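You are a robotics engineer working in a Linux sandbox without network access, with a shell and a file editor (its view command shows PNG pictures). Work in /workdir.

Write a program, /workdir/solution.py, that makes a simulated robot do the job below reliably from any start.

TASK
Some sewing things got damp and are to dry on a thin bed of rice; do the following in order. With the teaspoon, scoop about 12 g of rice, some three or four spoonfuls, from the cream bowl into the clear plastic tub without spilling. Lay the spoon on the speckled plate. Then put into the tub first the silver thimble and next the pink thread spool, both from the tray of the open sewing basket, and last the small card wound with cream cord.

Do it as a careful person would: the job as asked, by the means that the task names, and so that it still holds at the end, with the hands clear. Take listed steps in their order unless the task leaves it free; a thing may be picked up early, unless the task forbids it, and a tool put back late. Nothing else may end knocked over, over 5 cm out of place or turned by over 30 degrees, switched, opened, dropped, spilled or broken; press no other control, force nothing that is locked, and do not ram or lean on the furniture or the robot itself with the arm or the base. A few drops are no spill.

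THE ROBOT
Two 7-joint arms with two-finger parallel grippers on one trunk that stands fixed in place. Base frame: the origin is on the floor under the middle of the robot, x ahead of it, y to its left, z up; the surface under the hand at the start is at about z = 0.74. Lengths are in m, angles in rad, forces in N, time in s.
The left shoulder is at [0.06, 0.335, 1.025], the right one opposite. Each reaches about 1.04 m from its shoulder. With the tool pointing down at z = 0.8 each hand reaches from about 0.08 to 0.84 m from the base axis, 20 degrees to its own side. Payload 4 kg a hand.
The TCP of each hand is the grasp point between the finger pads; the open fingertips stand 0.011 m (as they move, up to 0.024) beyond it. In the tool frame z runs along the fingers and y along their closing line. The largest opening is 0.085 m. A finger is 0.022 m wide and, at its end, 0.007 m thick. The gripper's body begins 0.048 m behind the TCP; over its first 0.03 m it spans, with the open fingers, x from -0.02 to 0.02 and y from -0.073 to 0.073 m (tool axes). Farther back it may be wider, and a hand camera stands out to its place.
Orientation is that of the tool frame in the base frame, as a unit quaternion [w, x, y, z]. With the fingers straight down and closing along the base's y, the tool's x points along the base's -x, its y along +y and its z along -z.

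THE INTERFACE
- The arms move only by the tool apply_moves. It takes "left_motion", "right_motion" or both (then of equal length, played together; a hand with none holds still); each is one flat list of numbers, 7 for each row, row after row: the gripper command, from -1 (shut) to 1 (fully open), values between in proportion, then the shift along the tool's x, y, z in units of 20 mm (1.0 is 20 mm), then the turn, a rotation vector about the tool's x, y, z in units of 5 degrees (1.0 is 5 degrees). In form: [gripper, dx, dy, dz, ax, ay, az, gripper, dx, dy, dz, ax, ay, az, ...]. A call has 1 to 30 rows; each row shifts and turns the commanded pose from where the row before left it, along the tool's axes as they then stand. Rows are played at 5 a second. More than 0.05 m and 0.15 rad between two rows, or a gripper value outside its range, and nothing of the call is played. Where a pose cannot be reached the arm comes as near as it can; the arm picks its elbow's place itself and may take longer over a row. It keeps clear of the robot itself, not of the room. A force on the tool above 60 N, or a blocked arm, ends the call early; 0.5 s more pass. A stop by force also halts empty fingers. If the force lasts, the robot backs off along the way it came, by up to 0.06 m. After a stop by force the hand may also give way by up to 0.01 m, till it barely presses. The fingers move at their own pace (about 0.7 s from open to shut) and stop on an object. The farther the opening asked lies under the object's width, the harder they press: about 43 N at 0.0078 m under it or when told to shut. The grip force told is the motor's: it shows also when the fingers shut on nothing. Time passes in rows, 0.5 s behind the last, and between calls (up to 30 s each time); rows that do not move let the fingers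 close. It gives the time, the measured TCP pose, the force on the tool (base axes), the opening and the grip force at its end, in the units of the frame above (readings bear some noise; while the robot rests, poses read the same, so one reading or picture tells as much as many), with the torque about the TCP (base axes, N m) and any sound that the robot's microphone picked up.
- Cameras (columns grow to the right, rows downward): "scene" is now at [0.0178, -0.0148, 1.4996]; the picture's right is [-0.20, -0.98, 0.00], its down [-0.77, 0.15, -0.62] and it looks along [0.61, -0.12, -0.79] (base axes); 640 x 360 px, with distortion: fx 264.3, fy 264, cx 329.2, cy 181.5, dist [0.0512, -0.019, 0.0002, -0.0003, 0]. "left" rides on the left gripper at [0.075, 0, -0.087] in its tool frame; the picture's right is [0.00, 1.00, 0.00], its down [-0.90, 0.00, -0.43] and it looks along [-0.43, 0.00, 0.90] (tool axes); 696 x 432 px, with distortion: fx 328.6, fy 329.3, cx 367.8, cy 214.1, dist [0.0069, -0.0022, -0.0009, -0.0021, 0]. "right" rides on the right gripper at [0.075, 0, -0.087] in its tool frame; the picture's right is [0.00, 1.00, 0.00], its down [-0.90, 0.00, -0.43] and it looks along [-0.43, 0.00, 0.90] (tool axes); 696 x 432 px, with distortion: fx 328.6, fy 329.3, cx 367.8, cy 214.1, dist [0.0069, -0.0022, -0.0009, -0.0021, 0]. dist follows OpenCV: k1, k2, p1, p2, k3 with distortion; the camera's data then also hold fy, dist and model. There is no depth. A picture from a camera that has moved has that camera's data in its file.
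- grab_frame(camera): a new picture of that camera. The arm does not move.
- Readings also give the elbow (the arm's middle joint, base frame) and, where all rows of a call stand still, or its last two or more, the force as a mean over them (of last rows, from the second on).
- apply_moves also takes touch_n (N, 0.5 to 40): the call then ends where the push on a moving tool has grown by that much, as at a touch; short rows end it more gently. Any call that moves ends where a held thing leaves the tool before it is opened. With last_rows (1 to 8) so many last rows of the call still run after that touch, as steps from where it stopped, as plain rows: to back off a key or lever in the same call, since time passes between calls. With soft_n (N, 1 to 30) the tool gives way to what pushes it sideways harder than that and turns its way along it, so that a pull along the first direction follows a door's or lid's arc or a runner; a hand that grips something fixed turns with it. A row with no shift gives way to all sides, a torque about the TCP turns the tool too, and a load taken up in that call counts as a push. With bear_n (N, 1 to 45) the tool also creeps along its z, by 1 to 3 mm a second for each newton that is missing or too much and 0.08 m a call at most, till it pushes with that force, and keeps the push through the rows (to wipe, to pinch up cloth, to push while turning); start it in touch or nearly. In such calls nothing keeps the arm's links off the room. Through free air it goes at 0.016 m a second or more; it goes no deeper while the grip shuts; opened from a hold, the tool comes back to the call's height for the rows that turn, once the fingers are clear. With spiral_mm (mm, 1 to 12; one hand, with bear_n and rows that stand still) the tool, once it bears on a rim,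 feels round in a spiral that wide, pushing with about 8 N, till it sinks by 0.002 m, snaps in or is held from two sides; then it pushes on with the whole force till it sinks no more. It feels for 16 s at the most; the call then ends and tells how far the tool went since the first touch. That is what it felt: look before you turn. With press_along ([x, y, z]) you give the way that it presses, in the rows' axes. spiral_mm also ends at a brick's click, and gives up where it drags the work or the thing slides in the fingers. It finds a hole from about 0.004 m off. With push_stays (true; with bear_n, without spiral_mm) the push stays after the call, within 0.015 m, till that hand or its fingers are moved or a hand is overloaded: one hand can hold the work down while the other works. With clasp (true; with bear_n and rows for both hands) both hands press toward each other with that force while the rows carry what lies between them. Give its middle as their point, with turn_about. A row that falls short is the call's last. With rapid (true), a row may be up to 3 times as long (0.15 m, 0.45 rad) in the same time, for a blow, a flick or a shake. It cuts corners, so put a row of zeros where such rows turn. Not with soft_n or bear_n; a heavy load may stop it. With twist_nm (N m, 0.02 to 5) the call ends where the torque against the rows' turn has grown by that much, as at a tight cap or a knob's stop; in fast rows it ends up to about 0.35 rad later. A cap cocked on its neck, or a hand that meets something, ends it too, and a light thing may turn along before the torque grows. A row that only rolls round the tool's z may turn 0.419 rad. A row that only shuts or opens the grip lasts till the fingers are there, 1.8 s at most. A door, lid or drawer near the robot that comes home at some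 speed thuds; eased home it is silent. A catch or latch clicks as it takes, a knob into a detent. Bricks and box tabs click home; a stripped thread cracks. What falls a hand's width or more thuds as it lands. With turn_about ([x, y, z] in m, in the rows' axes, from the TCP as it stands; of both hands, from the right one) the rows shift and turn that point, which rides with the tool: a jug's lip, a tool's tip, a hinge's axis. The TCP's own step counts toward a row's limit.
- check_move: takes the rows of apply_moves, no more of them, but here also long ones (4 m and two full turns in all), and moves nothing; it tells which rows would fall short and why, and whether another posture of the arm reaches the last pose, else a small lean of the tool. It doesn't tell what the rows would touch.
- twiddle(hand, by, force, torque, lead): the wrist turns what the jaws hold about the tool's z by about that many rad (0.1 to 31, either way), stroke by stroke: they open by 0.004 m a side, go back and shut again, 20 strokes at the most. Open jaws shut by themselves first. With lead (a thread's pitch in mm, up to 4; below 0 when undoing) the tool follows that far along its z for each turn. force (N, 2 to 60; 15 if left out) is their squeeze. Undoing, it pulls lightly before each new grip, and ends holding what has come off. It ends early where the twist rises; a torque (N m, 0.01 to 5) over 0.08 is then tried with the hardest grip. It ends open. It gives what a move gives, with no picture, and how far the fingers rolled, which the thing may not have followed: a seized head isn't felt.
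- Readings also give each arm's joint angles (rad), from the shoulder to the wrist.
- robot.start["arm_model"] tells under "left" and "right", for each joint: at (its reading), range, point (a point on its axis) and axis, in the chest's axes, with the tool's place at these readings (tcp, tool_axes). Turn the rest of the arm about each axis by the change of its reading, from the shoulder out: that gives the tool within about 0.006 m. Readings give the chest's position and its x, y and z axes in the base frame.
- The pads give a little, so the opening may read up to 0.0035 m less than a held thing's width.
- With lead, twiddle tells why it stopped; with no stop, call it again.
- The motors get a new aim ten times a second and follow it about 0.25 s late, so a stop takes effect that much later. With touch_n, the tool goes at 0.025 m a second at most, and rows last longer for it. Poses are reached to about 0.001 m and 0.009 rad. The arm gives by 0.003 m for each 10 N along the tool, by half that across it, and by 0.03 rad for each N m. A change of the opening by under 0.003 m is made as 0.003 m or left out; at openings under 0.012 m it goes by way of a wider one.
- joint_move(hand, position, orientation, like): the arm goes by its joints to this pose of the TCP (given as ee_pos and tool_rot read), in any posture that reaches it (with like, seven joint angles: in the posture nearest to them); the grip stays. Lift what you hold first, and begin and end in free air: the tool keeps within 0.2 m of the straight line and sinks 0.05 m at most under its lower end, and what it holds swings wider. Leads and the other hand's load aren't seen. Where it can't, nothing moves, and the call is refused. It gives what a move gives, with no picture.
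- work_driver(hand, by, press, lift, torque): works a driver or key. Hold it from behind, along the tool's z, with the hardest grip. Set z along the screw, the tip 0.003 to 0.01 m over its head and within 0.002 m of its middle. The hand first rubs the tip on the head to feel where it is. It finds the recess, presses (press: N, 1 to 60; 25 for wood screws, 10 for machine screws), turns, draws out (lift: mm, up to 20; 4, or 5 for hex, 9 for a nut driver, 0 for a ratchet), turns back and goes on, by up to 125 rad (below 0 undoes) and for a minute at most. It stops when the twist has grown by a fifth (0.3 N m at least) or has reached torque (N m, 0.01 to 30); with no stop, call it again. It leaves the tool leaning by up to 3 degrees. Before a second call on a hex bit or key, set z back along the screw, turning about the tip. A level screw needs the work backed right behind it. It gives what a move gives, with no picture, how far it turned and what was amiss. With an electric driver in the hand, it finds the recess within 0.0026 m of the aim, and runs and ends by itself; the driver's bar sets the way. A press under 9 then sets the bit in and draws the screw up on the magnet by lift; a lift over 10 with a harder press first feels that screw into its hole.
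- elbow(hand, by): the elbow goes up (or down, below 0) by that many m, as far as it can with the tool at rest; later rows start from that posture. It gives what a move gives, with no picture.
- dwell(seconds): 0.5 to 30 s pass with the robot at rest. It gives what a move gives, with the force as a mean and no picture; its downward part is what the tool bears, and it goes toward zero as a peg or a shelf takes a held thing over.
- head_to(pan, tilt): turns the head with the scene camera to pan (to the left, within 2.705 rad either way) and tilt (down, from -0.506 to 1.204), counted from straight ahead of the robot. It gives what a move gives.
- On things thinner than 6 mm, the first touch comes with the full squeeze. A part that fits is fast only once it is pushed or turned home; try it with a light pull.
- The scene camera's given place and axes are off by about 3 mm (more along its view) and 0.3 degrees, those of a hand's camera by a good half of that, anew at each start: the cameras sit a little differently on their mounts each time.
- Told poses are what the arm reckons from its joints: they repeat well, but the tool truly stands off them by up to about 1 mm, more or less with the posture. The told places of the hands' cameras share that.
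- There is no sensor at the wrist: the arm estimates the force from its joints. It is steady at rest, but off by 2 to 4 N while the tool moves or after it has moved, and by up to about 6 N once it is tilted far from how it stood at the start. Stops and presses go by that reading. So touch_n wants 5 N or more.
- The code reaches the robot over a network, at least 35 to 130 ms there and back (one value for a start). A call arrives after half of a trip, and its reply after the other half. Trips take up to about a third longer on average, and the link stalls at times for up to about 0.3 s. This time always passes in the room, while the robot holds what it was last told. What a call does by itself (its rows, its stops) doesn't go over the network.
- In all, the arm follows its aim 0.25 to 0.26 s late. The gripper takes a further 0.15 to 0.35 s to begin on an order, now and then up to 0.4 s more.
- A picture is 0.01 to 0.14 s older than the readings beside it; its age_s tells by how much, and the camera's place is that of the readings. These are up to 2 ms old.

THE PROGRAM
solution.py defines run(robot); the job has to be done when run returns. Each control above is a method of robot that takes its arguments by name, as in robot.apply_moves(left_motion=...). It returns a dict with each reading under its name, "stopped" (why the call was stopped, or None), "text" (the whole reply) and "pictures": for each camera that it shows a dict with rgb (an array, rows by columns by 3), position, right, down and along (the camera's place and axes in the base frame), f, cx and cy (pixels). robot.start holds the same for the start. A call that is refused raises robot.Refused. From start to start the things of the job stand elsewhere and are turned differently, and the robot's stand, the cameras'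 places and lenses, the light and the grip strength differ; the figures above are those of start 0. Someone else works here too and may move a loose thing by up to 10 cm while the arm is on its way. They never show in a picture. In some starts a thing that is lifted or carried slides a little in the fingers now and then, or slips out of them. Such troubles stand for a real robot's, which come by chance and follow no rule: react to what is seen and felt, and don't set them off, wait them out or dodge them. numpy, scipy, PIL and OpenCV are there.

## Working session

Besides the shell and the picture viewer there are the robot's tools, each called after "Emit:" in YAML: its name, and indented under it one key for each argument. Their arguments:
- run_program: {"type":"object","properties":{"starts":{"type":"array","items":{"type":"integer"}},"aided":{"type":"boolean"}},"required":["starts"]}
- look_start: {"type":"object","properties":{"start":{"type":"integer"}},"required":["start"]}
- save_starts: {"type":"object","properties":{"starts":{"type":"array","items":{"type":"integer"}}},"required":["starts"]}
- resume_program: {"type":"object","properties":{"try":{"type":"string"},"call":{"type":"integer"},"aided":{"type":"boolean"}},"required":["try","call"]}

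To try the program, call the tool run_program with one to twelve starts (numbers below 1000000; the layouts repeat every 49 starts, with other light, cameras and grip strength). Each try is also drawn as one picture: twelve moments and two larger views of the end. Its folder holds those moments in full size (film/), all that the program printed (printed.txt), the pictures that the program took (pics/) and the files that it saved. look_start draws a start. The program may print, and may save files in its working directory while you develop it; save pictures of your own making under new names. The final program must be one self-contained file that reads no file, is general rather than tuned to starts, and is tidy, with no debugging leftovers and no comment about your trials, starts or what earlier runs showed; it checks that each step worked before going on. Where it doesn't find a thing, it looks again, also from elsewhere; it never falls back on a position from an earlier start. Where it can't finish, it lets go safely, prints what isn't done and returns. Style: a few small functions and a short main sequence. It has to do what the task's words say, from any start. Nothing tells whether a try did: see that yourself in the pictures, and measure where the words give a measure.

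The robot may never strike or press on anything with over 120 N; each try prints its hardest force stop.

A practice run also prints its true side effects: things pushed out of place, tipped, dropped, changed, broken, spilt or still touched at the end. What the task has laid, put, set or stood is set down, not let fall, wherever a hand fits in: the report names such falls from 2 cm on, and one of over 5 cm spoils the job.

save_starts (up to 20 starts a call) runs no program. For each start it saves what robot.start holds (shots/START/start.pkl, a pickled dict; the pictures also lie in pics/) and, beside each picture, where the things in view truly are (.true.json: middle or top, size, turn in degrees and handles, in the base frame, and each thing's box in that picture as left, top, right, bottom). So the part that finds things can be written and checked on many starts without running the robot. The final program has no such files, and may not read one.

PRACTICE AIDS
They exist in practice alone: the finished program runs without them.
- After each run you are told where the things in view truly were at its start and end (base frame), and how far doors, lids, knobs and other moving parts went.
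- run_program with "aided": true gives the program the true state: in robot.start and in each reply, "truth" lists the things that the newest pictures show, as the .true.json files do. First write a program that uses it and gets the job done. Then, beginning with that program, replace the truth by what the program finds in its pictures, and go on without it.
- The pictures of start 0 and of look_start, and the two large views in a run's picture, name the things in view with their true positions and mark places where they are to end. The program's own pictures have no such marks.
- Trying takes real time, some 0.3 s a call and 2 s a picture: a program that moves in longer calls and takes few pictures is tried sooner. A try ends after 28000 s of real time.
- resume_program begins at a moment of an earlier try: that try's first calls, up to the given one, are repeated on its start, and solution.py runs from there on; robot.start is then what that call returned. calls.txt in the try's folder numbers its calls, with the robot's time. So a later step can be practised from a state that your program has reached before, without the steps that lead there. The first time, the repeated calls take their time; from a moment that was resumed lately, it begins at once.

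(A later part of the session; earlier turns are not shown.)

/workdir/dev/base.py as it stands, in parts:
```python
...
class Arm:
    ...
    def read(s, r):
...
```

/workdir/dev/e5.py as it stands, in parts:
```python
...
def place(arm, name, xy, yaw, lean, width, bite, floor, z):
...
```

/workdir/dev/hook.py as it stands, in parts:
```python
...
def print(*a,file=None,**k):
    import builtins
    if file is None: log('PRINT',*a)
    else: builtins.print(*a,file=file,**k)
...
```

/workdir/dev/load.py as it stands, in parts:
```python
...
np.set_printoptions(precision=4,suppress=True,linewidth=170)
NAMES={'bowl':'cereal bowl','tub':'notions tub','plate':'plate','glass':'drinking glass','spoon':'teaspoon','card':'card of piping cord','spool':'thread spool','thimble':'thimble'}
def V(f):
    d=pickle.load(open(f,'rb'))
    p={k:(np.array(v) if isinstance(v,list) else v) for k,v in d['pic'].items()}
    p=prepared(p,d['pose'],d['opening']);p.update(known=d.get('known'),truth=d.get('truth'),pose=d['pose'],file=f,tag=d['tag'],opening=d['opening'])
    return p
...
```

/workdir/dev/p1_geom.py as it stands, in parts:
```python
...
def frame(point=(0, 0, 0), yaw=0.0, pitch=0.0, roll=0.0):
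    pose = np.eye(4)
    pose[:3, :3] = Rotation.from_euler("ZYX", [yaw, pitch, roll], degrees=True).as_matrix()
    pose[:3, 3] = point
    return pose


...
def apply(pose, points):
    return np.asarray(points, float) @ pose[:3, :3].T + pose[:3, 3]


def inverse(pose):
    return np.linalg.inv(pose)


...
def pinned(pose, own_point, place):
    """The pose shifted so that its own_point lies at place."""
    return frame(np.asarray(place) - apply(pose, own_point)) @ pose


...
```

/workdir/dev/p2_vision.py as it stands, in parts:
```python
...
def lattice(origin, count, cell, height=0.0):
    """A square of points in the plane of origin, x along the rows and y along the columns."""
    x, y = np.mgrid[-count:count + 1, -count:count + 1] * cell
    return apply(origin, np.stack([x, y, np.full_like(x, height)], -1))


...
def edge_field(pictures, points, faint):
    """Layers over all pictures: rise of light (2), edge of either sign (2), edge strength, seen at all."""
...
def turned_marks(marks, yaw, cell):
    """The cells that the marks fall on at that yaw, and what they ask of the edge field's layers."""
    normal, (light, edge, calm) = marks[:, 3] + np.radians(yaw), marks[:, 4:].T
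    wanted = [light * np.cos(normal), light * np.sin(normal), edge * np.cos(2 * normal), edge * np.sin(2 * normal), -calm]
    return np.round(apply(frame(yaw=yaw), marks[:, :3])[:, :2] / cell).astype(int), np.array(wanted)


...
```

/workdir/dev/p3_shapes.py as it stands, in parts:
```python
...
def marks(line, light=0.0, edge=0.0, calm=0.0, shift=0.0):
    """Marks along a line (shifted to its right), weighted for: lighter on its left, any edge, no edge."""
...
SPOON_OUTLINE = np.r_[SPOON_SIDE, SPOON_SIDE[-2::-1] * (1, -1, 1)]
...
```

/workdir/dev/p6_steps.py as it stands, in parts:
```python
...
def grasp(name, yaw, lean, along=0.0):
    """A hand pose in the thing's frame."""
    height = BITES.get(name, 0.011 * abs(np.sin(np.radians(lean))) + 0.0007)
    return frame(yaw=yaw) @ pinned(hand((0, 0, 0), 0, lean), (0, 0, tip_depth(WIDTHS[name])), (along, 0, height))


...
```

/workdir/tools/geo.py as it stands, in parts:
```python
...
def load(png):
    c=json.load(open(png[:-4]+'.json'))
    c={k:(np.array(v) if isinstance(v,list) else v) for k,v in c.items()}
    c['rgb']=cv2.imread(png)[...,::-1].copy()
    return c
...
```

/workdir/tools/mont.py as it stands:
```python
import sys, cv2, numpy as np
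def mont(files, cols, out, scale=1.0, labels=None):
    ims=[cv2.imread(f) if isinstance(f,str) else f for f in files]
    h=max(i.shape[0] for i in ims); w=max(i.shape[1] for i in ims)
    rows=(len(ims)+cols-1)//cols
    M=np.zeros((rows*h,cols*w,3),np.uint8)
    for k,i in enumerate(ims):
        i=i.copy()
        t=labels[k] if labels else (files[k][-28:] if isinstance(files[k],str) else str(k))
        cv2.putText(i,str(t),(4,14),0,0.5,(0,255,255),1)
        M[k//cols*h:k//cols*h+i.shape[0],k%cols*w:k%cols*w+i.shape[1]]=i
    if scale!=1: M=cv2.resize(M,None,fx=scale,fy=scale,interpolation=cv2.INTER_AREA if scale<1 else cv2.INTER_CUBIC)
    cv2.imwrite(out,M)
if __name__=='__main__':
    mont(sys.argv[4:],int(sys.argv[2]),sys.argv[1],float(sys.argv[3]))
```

View /workdir/view/a.png

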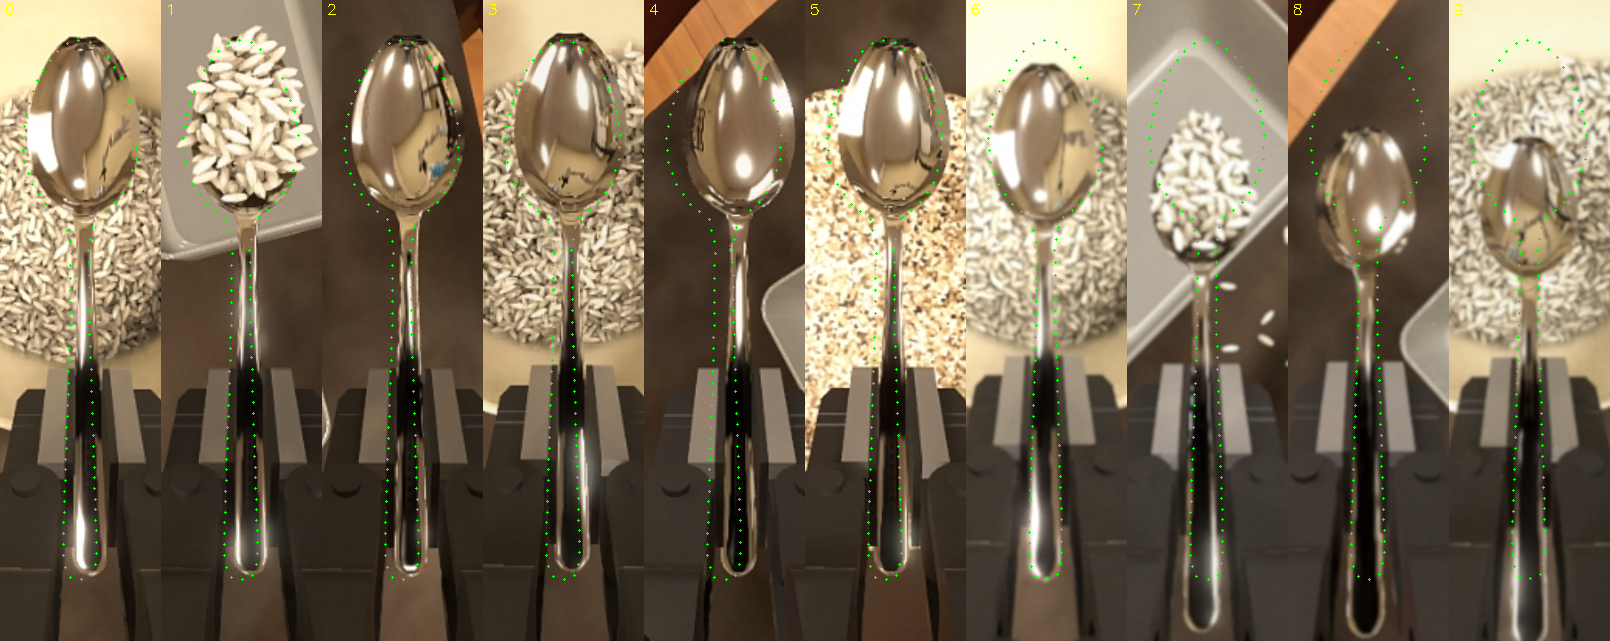

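```bash
cd /workdir && cat > dev/t12.py <<'E'
exec(open('dev/load.py').read())
def cam(p):
    C=frame(p['position']);C[:3,:3]=np.transpose([p['right'],p['down'],p['along']]);return C
for run in ('012_start17',):
    out=[]
    for f in sorted(glob.glob(f'runs/{run}/v*.pkl'))[8:]:
        d=pickle.load(open(f,'rb'));M=inverse(d['pose'])@cam(d['pic'])
        far=apply(M,(0,0,.2))
        out.append('%s %s %.2f'%(f.split('/')[-1][1:14],np.round(far*1000,1),d['pic'].get('age_s',-1)))
    print('\n'.join(out[::1][8:]))
print(d['pic'].keys())
s=pickle.load(open('shots/0/start.pkl','rb'));print(str(s['arm_model']['left'])[:900])
E
python dev/t12.py; grep -h " l (" runs/012_start1/log.txt | awk '{printf "%s%s,%s y%s e%s; ", $3,"",$4,$7,$12}' | cut -c1-1800
```

```text
16_tour_.pkl [-11.7  -0.9  94. ] 0.03
17_tour_.pkl [-12.1  -0.9  93.8] 0.03
18_approach_s [-12.4  -0.   93.3] 0.03
19_approach_b [-12.   -0.7  93.8] 0.03
20_approach_t [-11.9  -0.6  93.8] 0.04
21_rice_in_tu [-11.6  -0.7  93.2] 0.05
22_approach_b [-11.   -0.6  93.9] 0.04
23_approach_t [-12.1   0.6  93.9] 0.04
24_rice_in_tu [-11.8   0.9  93.6] 0.02
25_approach_b [-12.1  -0.3  93.7] 0.03
26_approach_t [-11.7  -0.6  93.8] 0.05
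27_rice_in_tu [-11.7  -1.1  93.5] 0.05
28_approach_p [-11.6  -0.8  93.7] 0.05
29_lay_spoon_ [-11.6  -0.6  93.9] 0.03
30_approach_t [-10.9   1.1  93.8] 0.03
31_bring_over [-11.2   1.2  94.2] 0.04
32_approach_t [-11.6  -0.7  93.8] 0.04
33_approach_t [-11.9   0.5  93.4] 0.04
34_put_in_tub [-12.2   0.3  94.1] 0.05
35_approach_s [-10.   -0.2  94.6] 0.05
36_bring_over [-10.1   0.2  94.4] 0.03
37_approach_s [-12.    0.3  93.7] 0.02
38_approach_t [-11.7   0.2  93.4] 0.04
39_put_in_tub [-12.3   0.5  94.2] 0.05
40_approach_c [-10.5   0.1  94.3] 0.05
41_approach_t [-11.8   0.1  93.7] 0.04
42_put_in_tub [-12.1   0.6  94. ] 0.04
dict_keys(['position', 'right', 'down', 'along', 'f', 'cx', 'cy', 'fy', 'dist', 'model', 'age_s', 'rgb'])
{'at': [0.07994, 0.21153, -0.39183, 1.45473, 0.08046, 1.49138, 2.6714], 'range': [[-3.05433, 3.05433], [-2.19911, 2.19911], [-3.05433, 3.05433], [0.03491, 2.53073], [-3.05433, 3.05433], [-2.04204, 2.04204], [-3.05433, 3.05433]], 'point': [[0.06, 0.33, -0.1284], [0.0604, 0.3354, 0.0], [0.105, 0.3382, 0.2057], [0.1462, 0.329, 0.4119], [0.3286, 0.2291, 0.3958], [0.4226, 0.1811, 0.3874], [0.4225, 0.181, 0.2199]], 'axis': [[0.0, 0.0, -1.0], [0.0798, 0.9968, 0.0], [0.2094, -0.0168, 0.9777], [0.4459, 0.8915, -0.0802], [0.8886, -0.4517, -0.0796], [0.4531, 0.8915, 0.0], [-0.0002, 0.0001, -1.0]], 'slides': [False, False, False, False, False, False, False], 'tcp': [0.4225, 0.181, 0.0779], 'tool_axes': [[-1.0, 0.0001, 0.0002], [0.0001, 1.0, 0.0001], [-0.0002, 0.0001, -1.0]]}
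(422,182 y180 e336; (390,349 y-0 e286; (388,310 y0 e281; (469,260 y-0 e328; (469,220 y0 e337; (589,281 y0 e379; (588,240 y-0 e370; (729,280 y0 e385; (729,240 y-0 e365; (600,350 y0 e416; (428,311 y-0 e276; (430,270 y-0 e274; (509,220 y0 e373; (508,180 y0 e370; (630,239 y-0 e404; (628,200 y-0 e385; (769,240 y-0 e370; (769,200 y0 e344; (600,350 y0 e452; (359,329 y-0 e165; (359,290 y-0 e150; (439,241 y0 e159; (438,200 y0 e139; (558,261 y0 e152; (560,220 y-0 e133; (699,260 y0 e149; (699,219 y-0 e130; (599,350 y0 e185; (599,350 y0 e183; (727,419 y-90 e224; (724,413 y-90 e212; (723,412 y-90 e209; (724,412 y-90 e209; (724,412 y-90 e218; (556,43 y-120 e5; (555,42 y-120 e1; (556,42 y-120 e-3; (556,42 y-120 e-3; (556,42 y-120 e2; (555,43 y-120 e4; (599,350 y-0 e175; (600,350 y0 e175; (784,402 y0 e272; (782,398 y0 e262; (783,398 y-0 e258; (783,398 y-0 e258; (783,399 y-0 e269; (558,48 y0 e-4; (556,50 y0 e-7; (557,50 y-0 e-12; (557,50 y-0 e-12; (556,49 y-0 e-7; (557,49 y-0 e-5; (598,351 y0 e175; 
```

```bash
cd /workdir && cat > dev/t13.py <<'E'
exec(open('dev/load.py').read())
def slid_spoon(picture, place, cell=0.0005):
    """The pose of the held spoon, which may have slid and tilted away from place."""
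    outline = marks(SPOON_OUTLINE, edge=1)[::2]
    field = edge_field([dict(picture, free=np.ones_like(picture["free"]))], lattice(place, 240, cell), FAINT)
    eye, wanted = apply(inverse(place), picture["position"]), turned_marks(outline, 0, cell)[1]
    shifts = np.mgrid[-20:21, -3:4:0.75, -6:7:1.5].reshape(3, -1).T / 1000
    best = []
    for pitch in np.arange(-15, 16, 1.5):
        tilt = pinned(frame(pitch=pitch), (-0.02, 0, 0.007), (-0.02, 0, 0.007))
        rays = apply(tilt, outline[:, :3]) + shifts[:, None] - eye
        rows, columns = np.round((eye[:2] - rays[..., :2] * eye[2] / rays[..., 2:]) / cell).astype(int).clip(-240, 240).T + 240
        fits = (wanted[2] @ field[2, rows, columns] + wanted[3] @ field[3, rows, columns]) / len(outline)
        fits -= PRIOR * np.abs(shifts[:, 2]) + 0.001 * abs(pitch)
        best.append((fits.max(), frame(shifts[fits.argmax()]) @ tilt))
    fit, move = max(best, key=lambda pair: pair[0])
    return fit, place @ move
FAINT=float(sys.argv[1]);PRIOR=float(sys.argv[2]);ims=[]
for run in ('012_start17','012_start1'):
    grip=None
    for f in sorted(glob.glob(f'runs/{run}/v*.pkl')):
        d=pickle.load(open(f,'rb'))
        if d['held']!='spoon': continue
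        p=V(f)
        if grip is None: grip=grasp('spoon',0,25,-.02)
        t=time.time();fit,S=slid_spoon(p,p['pose']@inverse(grip))
        tr=d['known']['teaspoon']
        e=(tr['centre']-apply(S,(0,0,.007)))@S[:3,:3]
        S0=p['pose']@inverse(grasp('spoon',0,25,-.02));M=inverse(S0)@S
        print(f[-24:-4].rjust(22),'%.2f'%fit,'err',np.round(e*1000),'tilt %.0f true %d'%(np.degrees(np.arccos(min(1,S[2,2]))),tr['tilt']),'move',np.round(apply(M,(-.02,0,.007))*1000-(-20,0,7),1),'%.1fs'%(time.time()-t))
        if 'bowl' in f: grip=inverse(S)@p['pose']
E
python dev/t13.py .05 5
```

```text
  17/v19_approach_bowl 0.51 err [ 4.  3. -5.] tilt 6 true 1 move [-2.  -1.5  1.5] 0.7s
  t17/v20_approach_tub 0.53 err [ 2.  2. -6.] tilt 6 true 2 move [ 0.8 -1.5  3.3] 0.7s
  t17/v21_rice_in_tub_ 0.71 err [2. 2. 1.] tilt 25 true 23 move [ 1.3 -1.5 -1.2] 0.6s
  17/v22_approach_bowl 0.61 err [1. 2. 1.] tilt 1 true 2 move [ 2.4 -1.5 -2.6] 0.6s
  t17/v23_approach_tub 0.61 err [ 0.  4. -1.] tilt 3 true 2 move [ 0.4 -3.  -1.1] 0.7s
  t17/v24_rice_in_tub_ 0.75 err [ 1.  4. -2.] tilt 25 true 27 move [ 0.4 -3.  -1.1] 0.6s
  17/v25_approach_bowl 0.57 err [3. 3. 1.] tilt 5 true 2 move [-0.5 -2.3 -4.1] 0.6s
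  t17/v26_approach_tub 0.63 err [-0.  2.  4.] tilt 6 true 3 move [ 2.5 -1.5 -3.9] 0.6s
  t17/v27_rice_in_tub_ 0.76 err [2. 3. 2.] tilt 25 true 22 move [ 1.5 -1.5 -4. ] 1.0s
  7/v28_approach_plate 0.64 err [ 1.  1. -0.] tilt 0 true 2 move [ 1.2 -1.5 -1. ] 1.1s
  t1/v55_approach_bowl 0.61 err [-2. -0.  2.] tilt 4 true 4 move [-1. -0. -3.] 1.3s
  rt1/v56_approach_tub 0.55 err [ 2. -0.  1.] tilt 5 true 12 move [-13.1   0.7  -3.6] 0.5s
  rt1/v57_rice_in_tub_ 0.70 err [1. 1. 2.] tilt 26 true 30 move [-13.1  -0.   -3.6] 0.6s
  t1/v58_approach_bowl 0.59 err [-3.  1.  7.] tilt 12 true 14 move [-13.4  -0.   -8. ] 0.6s
  rt1/v59_approach_tub 0.52 err [ 5. -2. 12.] tilt 8 true 10 move [-21.5   2.2 -12.5] 0.6s
  rt1/v60_rice_in_tub_ 0.64 err [-0.  0.  4.] tilt 26 true 29 move [-16.1  -0.   -5.9] 0.6s
  t1/v61_approach_bowl 0.54 err [-2.  0.  6.] tilt 10 true 12 move [-17.3  -0.   -7.2] 0.6s
  rt1/v62_approach_tub 0.54 err [-1.  0.  8.] tilt 11 true 9 move [-19.3   0.7  -6.8] 0.6s
  rt1/v63_rice_in_tub_ 0.62 err [ 1. -0.  9.] tilt 26 true 30 move [-27.7  -0.   -8.3] 0.6s
  1/v64_approach_plate 0.65 err [ 0. -0. 11.] tilt 6 true 13 move [-27.3   0.7 -11.5] 0.6s
```

```bash
cd /workdir && ls && ls dev tools && wc -l dev/p*.py && cat dev/p1_geom.py dev/p2_vision.py
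```

```text
__pycache__
dev
pics
runs
shots
solution.py
start0
tools
view
dev:
base.py
clut.pkl
e1.py
e2.py
e3.py
e4.py
e5.py
fake.py
hook.py
load.py
p1_geom.py
p2_vision.py
p3_shapes.py
p4_room.py
p5_arm.py
p6_steps.py
t1.py
t10.py
t11.py
t12.py
t13.py
t2.py
t3.py
t4.py
t5.py
t6.py
t7.py
t8.py
t9.py
t_hand.py

tools:
build.sh
ev.sh
geo.py
log.sh
mont.py
vp.py
   81 dev/p1_geom.py
  141 dev/p2_vision.py
   80 dev/p3_shapes.py
   84 dev/p4_room.py
  114 dev/p5_arm.py
  233 dev/p6_steps.py
  733 total
import itertools

import cv2
import numpy as np
from scipy.spatial import KDTree
from scipy.spatial.transform import Rotation

TABLE = 0.74
SHOULDERS = {"left": (0.06, 0.335, 1.025), "right": (0.06, -0.335, 1.025)}
LEAST_YAW = {"left": 150.0, "right": -115.0}    # where the last joint's range begins
ARM_SPAN = 0.722                                # shoulder to wrist, elbow still a little bent
HAND_LENGTH = 0.31                              # wrist to TCP
LENS = np.array([0.075, 0.0, -0.087])           # hand camera in the tool frame
DETOURS = [(size * np.cos(a), size * np.sin(a), 0) for size in (0.07, 0.14, 0.22) for a in np.arange(8) * np.pi / 4]


class Trouble(Exception):
    """A step did not work out."""


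class NoRoom(Trouble):
    """None of the ways to do a step is clear and in reach."""


# ---------------------------------------------------------------- poses (4 x 4, angles in degrees)

def frame(point=(0, 0, 0), yaw=0.0, pitch=0.0, roll=0.0):
    pose = np.eye(4)
    pose[:3, :3] = Rotation.from_euler("ZYX", [yaw, pitch, roll], degrees=True).as_matrix()
    pose[:3, 3] = point
    return pose


def hand(point, yaw, lean=0.0):
    """Fingers down, camera side towards yaw, fingers leaning to that side by lean."""
    return frame(point, yaw, -lean, 180.0)


def apply(pose, points):
    return np.asarray(points, float) @ pose[:3, :3].T + pose[:3, 3]


def inverse(pose):
    return np.linalg.inv(pose)


def raised(pose, height):
    return frame((0, 0, height)) @ pose


def pinned(pose, own_point, place):
    """The pose shifted so that its own_point lies at place."""
    return frame(np.asarray(place) - apply(pose, own_point)) @ pose


def heading(pose):
    return np.degrees(np.arctan2(pose[1, 0], pose[0, 0]))


def wrap(angle, least=-180.0):
    return (angle - least) % 360.0 + least


def turn_between(a, b):
    return Rotation.from_matrix(a[:3, :3].T @ b[:3, :3]).as_rotvec()


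def gap_between(a, b):
    return np.linalg.norm(a[:3, 3] - b[:3, 3])


def blend(a, b, part):
    pose = np.eye(4)
    pose[:3, :3] = a[:3, :3] @ Rotation.from_rotvec(part * turn_between(a, b)).as_matrix()
    pose[:3, 3] = a[:3, 3] + part * (b[:3, 3] - a[:3, 3])
    return pose


def tip_depth(opening):
    """How far the fingertips stand beyond the TCP."""
    return np.sqrt(0.0575 ** 2 - (opening / 2 - 0.0055) ** 2) - 0.0335


# ---------------------------------------------------------------- pictures

def project(picture, points):
    rays = (points - picture["position"]) @ np.array([picture[k] for k in ("right", "down", "along")]).T
    x, y = np.moveaxis(rays[..., :2] / np.maximum(rays[..., 2:], 1e-3), -1, 0).clip(-1.6, 1.6)
    k1, k2, p1, p2, _ = picture["dist"]
    r = x * x + y * y
    gain = 1 + r * (k1 + r * k2)
    u = picture["cx"] + picture["f"] * (x * gain + 2 * p1 * x * y + p2 * (r + 2 * x * x))
    v = picture["cy"] + picture["fy"] * (y * gain + 2 * p2 * x * y + p1 * (r + 2 * y * y))
    return np.stack([u, v], -1).astype(np.float32)


def prepared(picture, pose, opening):
    """The picture with its log brightness and a mask that leaves out the fingers."""
    picture = {key: np.array(value) for key, value in picture.items()}
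    rgb = picture["rgb"].astype(np.float32)
    free = np.ones(rgb.shape[:2], np.float32)
    inner, tip = opening / 2 - 0.002, tip_depth(opening)
    pad = [(x, y, z) for x in (-0.012, 0.013) for y in (inner, inner + 0.013) for z in (tip + 0.002, tip - 0.04)]
    links = [(x, y, z) for x in (-0.02, 0.021) for y, z in
             ((inner, tip - 0.04), (inner + 0.032, tip - 0.046), (0.073, -0.075), (0.0, -0.075))]
    for part, side in itertools.product((pad, links), (1, -1)):
        corners = project(picture, apply(pose, np.array(part) * (1, side, 1)))
        cv2.fillConvexPoly(free, cv2.convexHull(corners.astype(np.int32)), 0)
    return dict(picture, rgb=rgb, free=free, light=np.log(rgb @ np.float32([0.2, 0.3, 0.5]) + 15))


def lattice(origin, count, cell, height=0.0):
    """A square of points in the plane of origin, x along the rows and y along the columns."""
    x, y = np.mgrid[-count:count + 1, -count:count + 1] * cell
    return apply(origin, np.stack([x, y, np.full_like(x, height)], -1))


def sample(picture, layer, points):
    return cv2.remap(picture[layer], project(picture, points), None, cv2.INTER_LINEAR)


def edge_field(pictures, points, faint):
    """Layers over all pictures: rise of light (2), edge of either sign (2), edge strength, seen at all."""
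    total = np.zeros((6, *points.shape[:2]), np.float32)
    for picture in pictures:
        free = cv2.erode(sample(picture, "free", points), np.ones((5, 5)))
        gx, gy = np.gradient(cv2.GaussianBlur(sample(picture, "light", points), (0, 0), 0.8))
        gx, gy = (gx, gy) / np.sqrt(gx * gx + gy * gy + faint * faint)
        total += free * np.array([gx, gy, gx * gx - gy * gy, 2 * gx * gy, gx * gx + gy * gy, free])
    return total / np.maximum(total[5], 1)


def turned_marks(marks, yaw, cell):
    """The cells that the marks fall on at that yaw, and what they ask of the edge field's layers."""
    normal, (light, edge, calm) = marks[:, 3] + np.radians(yaw), marks[:, 4:].T
    wanted = [light * np.cos(normal), light * np.sin(normal), edge * np.cos(2 * normal), edge * np.sin(2 * normal), -calm]
    return np.round(apply(frame(yaw=yaw), marks[:, :3])[:, :2] / cell).astype(int), np.array(wanted)


def score_maps(pictures, shape, guess, steps, yaws, cell, layer):
    """For each yaw, the fit at each cell within steps of guess; heights are taken in steps of layer."""
    size = int(np.linalg.norm(shape["marks"][:, :2], axis=1).max() / cell) + 2
    levels = np.round(shape["marks"][:, 2] / layer)
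    scores = np.zeros((len(yaws), 2 * steps + 1, 2 * steps + 1), np.float32)
    for marks in (shape["marks"][levels == level] for level in set(levels)):
        field = edge_field(pictures, lattice(guess, steps + size, cell, marks[:, 2].mean()), shape["faint"])
        for score, yaw in zip(scores, yaws):
            cells, wanted = turned_marks(marks, yaw, cell)
            for k in np.flatnonzero(wanted.any(1)):
                stencil = np.zeros((2 * size + 1, 2 * size + 1), np.float32)
                np.add.at(stencil, tuple(cells.T + size), wanted[k])
                score += cv2.matchTemplate(field[k], stencil, cv2.TM_CCORR)
    return scores


def peaks(pictures, shape, guess, reach, yaws, cell, layer, count):
    """The poses in the plane of guess at which the shape fits best."""
    steps = int(reach / cell)
    scores = score_maps(pictures, shape, guess, steps, yaws, cell, layer)
    for _ in range(count):
        turn, row, column = np.unravel_index(scores.argmax(), scores.shape)
        yield guess @ frame(((row - steps) * cell, (column - steps) * cell, 0), yaws[turn])
        scores[np.abs(wrap(yaws - yaws[turn])) < 50, max(row - 7, 0):row + 8, max(column - 7, 0):column + 8] = -np.inf


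def quality(pictures, shape, pose):
    """How well the worse half of the shape's outline is borne out; 0 if too little of it is in view."""
    marks, cell = shape["marks"], shape["cell"]
    cells, wanted = turned_marks(marks, 0, cell)
    size, levels = np.abs(cells).max() + 3, np.round(marks[:, 2] / 0.003) * 0.003
    values = np.zeros((6, len(marks)))
    for z in set(levels):
        field = edge_field(pictures, lattice(pose, size, cell, z), shape["faint"])
        values[:, levels == z] = field[(slice(None), *(cells[levels == z].T + size))]
    weights = np.abs(marks[:, 4:6]).sum(1)
    fits, outline = (values[:5] * wanted).sum(0), (weights > 0) & (values[5] > 0.5)
    if outline.sum() < 0.55 * (weights > 0).sum():
        return 0.0
    parts = np.sort([part.mean() for part in np.array_split(fits[outline] / weights[outline], 12)])
    return float(parts[:6].mean() + fits[weights == 0].sum() / weights.sum())


def refine(pictures, shape, guess, reach=0.005):
    """(quality, pose) of the shape close to guess."""
    yaws = np.linspace(-6, 6, 9) if shape["period"] else np.zeros(1)
    pose = next(peaks(pictures, shape, guess, reach, yaws, shape["cell"], 0.006, 1))
    return quality(pictures, shape, pose), pose


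def search(pictures, shape, guess, reach, count=10):
    """Likely (quality, pose) of the shape within reach of guess, the best first."""
    rough = peaks(pictures, shape, guess, reach, np.arange(0, shape["period"] or 1, 6.0), 2 * shape["cell"], 0.04, count)
    return sorted((refine(pictures, shape, pose) for pose in rough), key=lambda found: -found[0])


def colour(picture, points):
    """Log red, green and blue at those of the points that are in view."""
    return np.log(sample(picture, "rgb", points[None])[sample(picture, "free", points[None]) > 0.99] + 5)


def relief(first, second, cell=0.0014):
    """Points on the edges of whatever stands on the table, from two pictures taken side by side."""
    base = second["position"] - first["position"]
    points = lattice(frame((*first["position"][:2], TABLE), np.degrees(np.arctan2(base[1], base[0])) - 90), 340, cell)
    views = [(np.log(sample(p, "rgb", points) / 15 + 1) * 85).astype(np.uint8) for p in (first, second)]
    free = [cv2.erode(sample(p, "free", points), np.ones((9, 9))) > 0.99 for p in (first, second)]
    shift = cv2.StereoSGBM_create(-20, 80, 7, 1200, 7200, 1, 31, 20, 200, 1, cv2.STEREO_SGBM_MODE_HH).compute(*views) / 16
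    rows, columns = np.indices(shift.shape)
    edges = cv2.blur(np.abs(cv2.Sobel(cv2.GaussianBlur(views[0], (0, 0), 1), cv2.CV_32F, 1, 0)), (5, 5)).max(2)
    sure = (shift > 1) & (edges > 12) & free[0] & free[1][rows, (columns - shift.clip(0)).astype(int)]
    part = shift[sure] * cell / (shift[sure] * cell + np.linalg.norm(base))
    return points[sure] + part[:, None] * (first["position"] - points[sure])


def clutter(pictures):
    """Columns of points that fill what the pairs of pictures show standing on the table."""
    points = np.concatenate([relief(*pair) for pair in zip(pictures[::2], pictures[1::2])])
    _, cube, counts = np.unique(np.round(points / 0.01), axis=0, return_inverse=True, return_counts=True)
    tops = np.transpose([np.bincount(cube, column) / counts for column in points.T])[counts >= 15]
    tops = tops[tops[:, 2] > TABLE + 0.015]
    tops = tops[KDTree(tops).query_ball_point(tops, 0.03, return_length=True) >= 8]
    return np.array([(x, y, z) for x, y, top in tops for z in np.arange(top, TABLE, -0.02)]).reshape(-1, 3)
```

```bash
cd /workdir && cat dev/p3_shapes.py dev/p4_room.py
```

```text
# ---------------------------------------------------------------- what the things look like

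def ring(radius, z, half=(0.0, 0.0)):
    """A circle, or with half a rectangle with corners of that radius, counter-clockwise."""
    a = np.radians(np.arange(2.5, 365, 5))
    unit = np.c_[np.cos(a), np.sin(a)]
    return np.c_[radius * unit + np.sign(unit) * half, np.full(len(a), z)]


def marks(line, light=0.0, edge=0.0, calm=0.0, shift=0.0):
    """Marks along a line (shifted to its right), weighted for: lighter on its left, any edge, no edge."""
    line = np.asarray(line, float)
    run = np.r_[0, np.cumsum(np.linalg.norm(np.diff(line, axis=0), axis=1))]
    points = np.transpose([np.interp(np.arange(0.0005, run[-1], 0.001), run, column) for column in line.T])
    dx, dy, _ = np.gradient(points, axis=0).T
    normal = np.arctan2(dx, -dy)
    points[:, :2] -= shift * np.c_[np.cos(normal), np.sin(normal)]
    return np.c_[points, normal, np.full((len(points), 3), (light, edge, calm))]


def stripe(line, width, light=0.0, edge=0.0):
    return np.r_[marks(line, light, edge, shift=width / 2), marks(line, -light, edge, shift=-width / 2)]


def shape(cell, faint, least, period, *parts):
    """Grid size, edge strength that counts as faint, least quality, yaw after which it looks the same."""
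    return dict(cell=cell, faint=faint, least=least, period=period, marks=np.concatenate(parts))


def wall(foot, rim, height, half=(0.0, 0.0)):
    """Points on a round or rounded wall whose radius goes from foot to rim."""
    rings = np.linspace((foot, 0.0), (rim, height), int(height / 0.015) + 2)
    return np.concatenate([marks(ring(radius, z, half))[::6, :3] for radius, z in rings])


def sheet(corner, *sides):
    a, b = [np.linspace((0, 0, 0), side, int(np.linalg.norm(side) / 0.01) + 2) for side in sides]
    return (corner + a[:, None] + b).reshape(-1, 3)


# The spoon's right edge from the handle's end to the tip, as it lies on a table.
SPOON_SIDE = np.array([(-70, 0, 1.5), (-69, -3, 1.5), (-65, -4.4, 1), (-56, -4.4, 1), (-40, -3.8, 3), (-20, -3.1, 7),
                       (0, -2.4, 10), (18, -2.2, 12), (25, -3.5, 11), (29, -8.5, 11), (34, -12, 11), (40, -14, 11),
                       (46, -14.4, 11), (53, -13.2, 11), (60, -10.6, 11), (66, -6.8, 11), (69, -3.5, 11),
                       (70, 0, 11)]) / 1000
SPOON_OUTLINE = np.r_[SPOON_SIDE, SPOON_SIDE[-2::-1] * (1, -1, 1)]

SHAPES = {
    "bowl": shape(0.0015, 0.06, 0.45, 0, marks(ring(0.075, 0.067), light=1)),
    "plate": shape(0.002, 0.06, 0.4, 0, marks(ring(0.108, 0.025), light=1)),
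    "tub": shape(0.0012, 0.05, 0.3, 180, marks(ring(0.011, 0.05, (0.034, 0.054)), light=1)),
    "glass": shape(0.0012, 0.02, 0.15, 0, marks(ring(0.0432, 0.148), light=0.5, edge=0.5), marks(ring(0.028, 0.008), edge=0.7)),
    "tray": shape(0.001, 0.04, 0.4, 360, marks(ring(0.002, 0.026, (0.131, 0.088)), light=0.5),
                  stripe(ring(0.005, 0.026, (0.117, 0.0755)), 0.0033, edge=0.5),
                  stripe([(0, -0.08, 0.026), (0, 0.08, 0.026)], 0.0037, edge=1),
                  stripe([(-0.12, 0, 0.026), (0, 0, 0.026)], 0.0037, edge=1)),
    "spoon": shape(0.001, 0.05, 0.25, 360, marks(SPOON_OUTLINE[:9], edge=0.6), marks(SPOON_OUTLINE[8:-8], edge=1.3),
                   marks(SPOON_OUTLINE[-9:], edge=0.6), marks(SPOON_OUTLINE, calm=0.5, shift=0.008)),
    "card": shape(0.001, 0.06, 0.3, 180, marks(ring(0.005, 0.016, (0.0245, 0.025)), light=1),
                  *[stripe([(x, -0.02, 0.028), (x, 0.02, 0.028)], 0.0035, -0.4) for x in np.arange(-2.5, 3) * 0.0086]),
    "spool": shape(0.0006, 0.03, 0.5, 0, marks(ring(0.0145, 0.03), light=1), marks(ring(0.0035, 0.03), light=-3)),
    "thimble": shape(0.0005, 0.01, 0.12, 0, marks(ring(0.0062, 0.021), edge=1), marks(ring(0.0094, 0.0), edge=0.5),
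                     marks(ring(0.0025, 0.021), calm=0.5)),
}

BODIES = {
    "bowl": wall(0.06, 0.076, 0.068),
    "plate": wall(0.08, 0.108, 0.026),
    "tub": wall(0.005, 0.011, 0.05, (0.034, 0.054)),
    "glass": wall(0.032, 0.043, 0.148),
    "tray": np.r_[wall(0.003, 0.003, 0.026, (0.117, 0.0755)), wall(0.002, 0.002, 0.088, (0.133, 0.092)) - (0, 0, 0.07),
                  sheet((0, -0.08, 0), (0, 0.16, 0), (0, 0, 0.026)), sheet((-0.12, 0, 0), (0.12, 0, 0), (0, 0, 0.026)),
                  sheet((-0.135, 0.095, 0.019), (0.27, 0, 0), (0, 0.058, 0.179))],
    "spoon": marks(SPOON_OUTLINE)[::10, :3],
    "card": wall(0.005, 0.005, 0.028, (0.03, 0.025)),
    "spool": wall(0.0145, 0.0145, 0.03),
    "thimble": wall(0.0095, 0.0065, 0.021),
}


# ---------------------------------------------------------------- where the things are

def is_pink(pictures, pose):
    """Whether the spool's thread, seen from the side, is pink against its white end."""
    tints = []
    for picture in pictures:
        x, y, z = picture["position"] - pose[:3, 3]
        side = [(0.0125 * np.cos(a), 0.0125 * np.sin(a), height)
                for a in np.arctan2(y, x) + np.linspace(-0.5, 0.5, 7) for height in (0.006, 0.009, 0.012, 0.015)]
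        thread, end = colour(picture, pose[:3, 3] + side), colour(picture, apply(pose, ring(0.009, 0.03)))
        if np.hypot(x, y) > 0.25 * z and len(thread) and len(end):
            tints.append((np.median(thread, 0) - np.median(end, 0)) @ (1, -2, 1))
    return bool(tints) and np.median(tints) > 0.04


class Room:
    """What is known of the table: the places of the things, and the clutter besides them."""

    def __init__(self):
        self.places, self.clutter, self.overview = {}, np.zeros((0, 3)), []

    def confirm(self, name, pictures):
        """Whether the thing is about where it was; notes its exact place."""
        fit, pose = refine(pictures, SHAPES[name], self.places[name], 0.008)
        if fit > SHAPES[name]["least"]:
            self.places[name] = pose
        return fit > SHAPES[name]["least"]

    def find(self, name, pictures, guess, reach):
        """Whether the thing is within reach of guess; notes its place."""
        for fit, pose in search(pictures, SHAPES[name], frame(guess), reach):
            if fit > SHAPES[name]["least"] and (name != "spool" or is_pink(pictures, pose)):
                turned = SHAPES[name]["period"] == 180 and heading(pose) > 90
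                self.places[name] = pose @ frame(yaw=180 * turned)
                return True
        return False

    def take_in(self, pictures):
        """Notes the clutter in the pairs of pictures, apart from the known things."""
        self.overview, points = pictures[::2], clutter(pictures)
        for name, pose in self.places.items():
            body = apply(pose, BODIES[name])[:, :2]
            if name == "tray":
                points = points[KDTree(body).query(points[:, :2])[0] > 0.015]
            else:
                points = points[np.linalg.norm(points[:, :2] - pose[:2, 3], axis=1)
                                > np.linalg.norm(body - pose[:2, 3], axis=1).max() + 0.015]
        self.clutter = points

    def cloud(self, *ignored):
        bodies = [apply(pose, BODIES[name]) for name, pose in self.places.items() if name not in ignored]
        return np.concatenate([self.clutter, *bodies])

    def free_spots(self, size, near, ignored):
        """Middles of bare patches of table of that size, the roomiest and those nearest to near first."""
        points = lattice(frame((0.52, -0.03, TABLE)), 140, 0.002)
        field = edge_field(self.overview, points, 0.1)
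        bare = (cv2.blur(field[4], (3, 3)) < 0.15) & (field[5] > 0.5)
        roomy = cv2.distanceTransform(np.pad(bare, 1).astype(np.uint8), cv2.DIST_L2, 5)[1:-1, 1:-1] * 0.002 > size
        spots = points[::10, ::10][roomy[::10, ::10]]
        space = KDTree(self.cloud(ignored)[:, :2]).query(spots[:, :2])[0]
        merit = np.minimum(space, size + 0.07) - 0.2 * np.linalg.norm(spots[:, :2] - near[:2], axis=1)
        return spots[np.argsort(-merit)][:8]


def hand_boxes(opening, load):
    """Boxes (low corner, high corner) round the hand's half with positive y and what it holds."""
    inner, tip = opening / 2, tip_depth(opening)
    finger = [(-0.011, inner, tip - 0.05, 0.011, inner + out, tip - back)
              for out, back in ((0.008, 0), (0.014, 0.024), (0.02, 0.031), (0.026, 0.038))]
    rest = [(-0.02, 0, -0.11, 0.02, inner + 0.032, tip - 0.045), (-0.02, 0, -0.105, 0.02, 0.064 + inner / 4, -0.06),
            (-0.038, 0, -0.14, 0.038, 0.045, -0.065), (0, 0, -0.14, 0.094, 0.02, -0.083), (-0.05, 0, -0.36, 0.075, 0.05, -0.14)]
    return np.r_[finger, rest, np.c_[load, load][load[:, 1] >= 0]]


def clearance(pose, boxes, cloud, most=0.03):
    """The distance between the hand at that pose and the cloud."""
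    points = apply(inverse(pose), cloud)
    points[:, 1] = np.abs(points[:, 1])
    near = points[((points > boxes[:, :3].min(0) - most) & (points < boxes[:, 3:].max(0) + most)).all(1), None]
    outside = np.maximum(boxes[:, :3] - near, near - boxes[:, 3:]).clip(0)
    return np.sqrt((outside ** 2).sum(2).min(initial=most ** 2))
```

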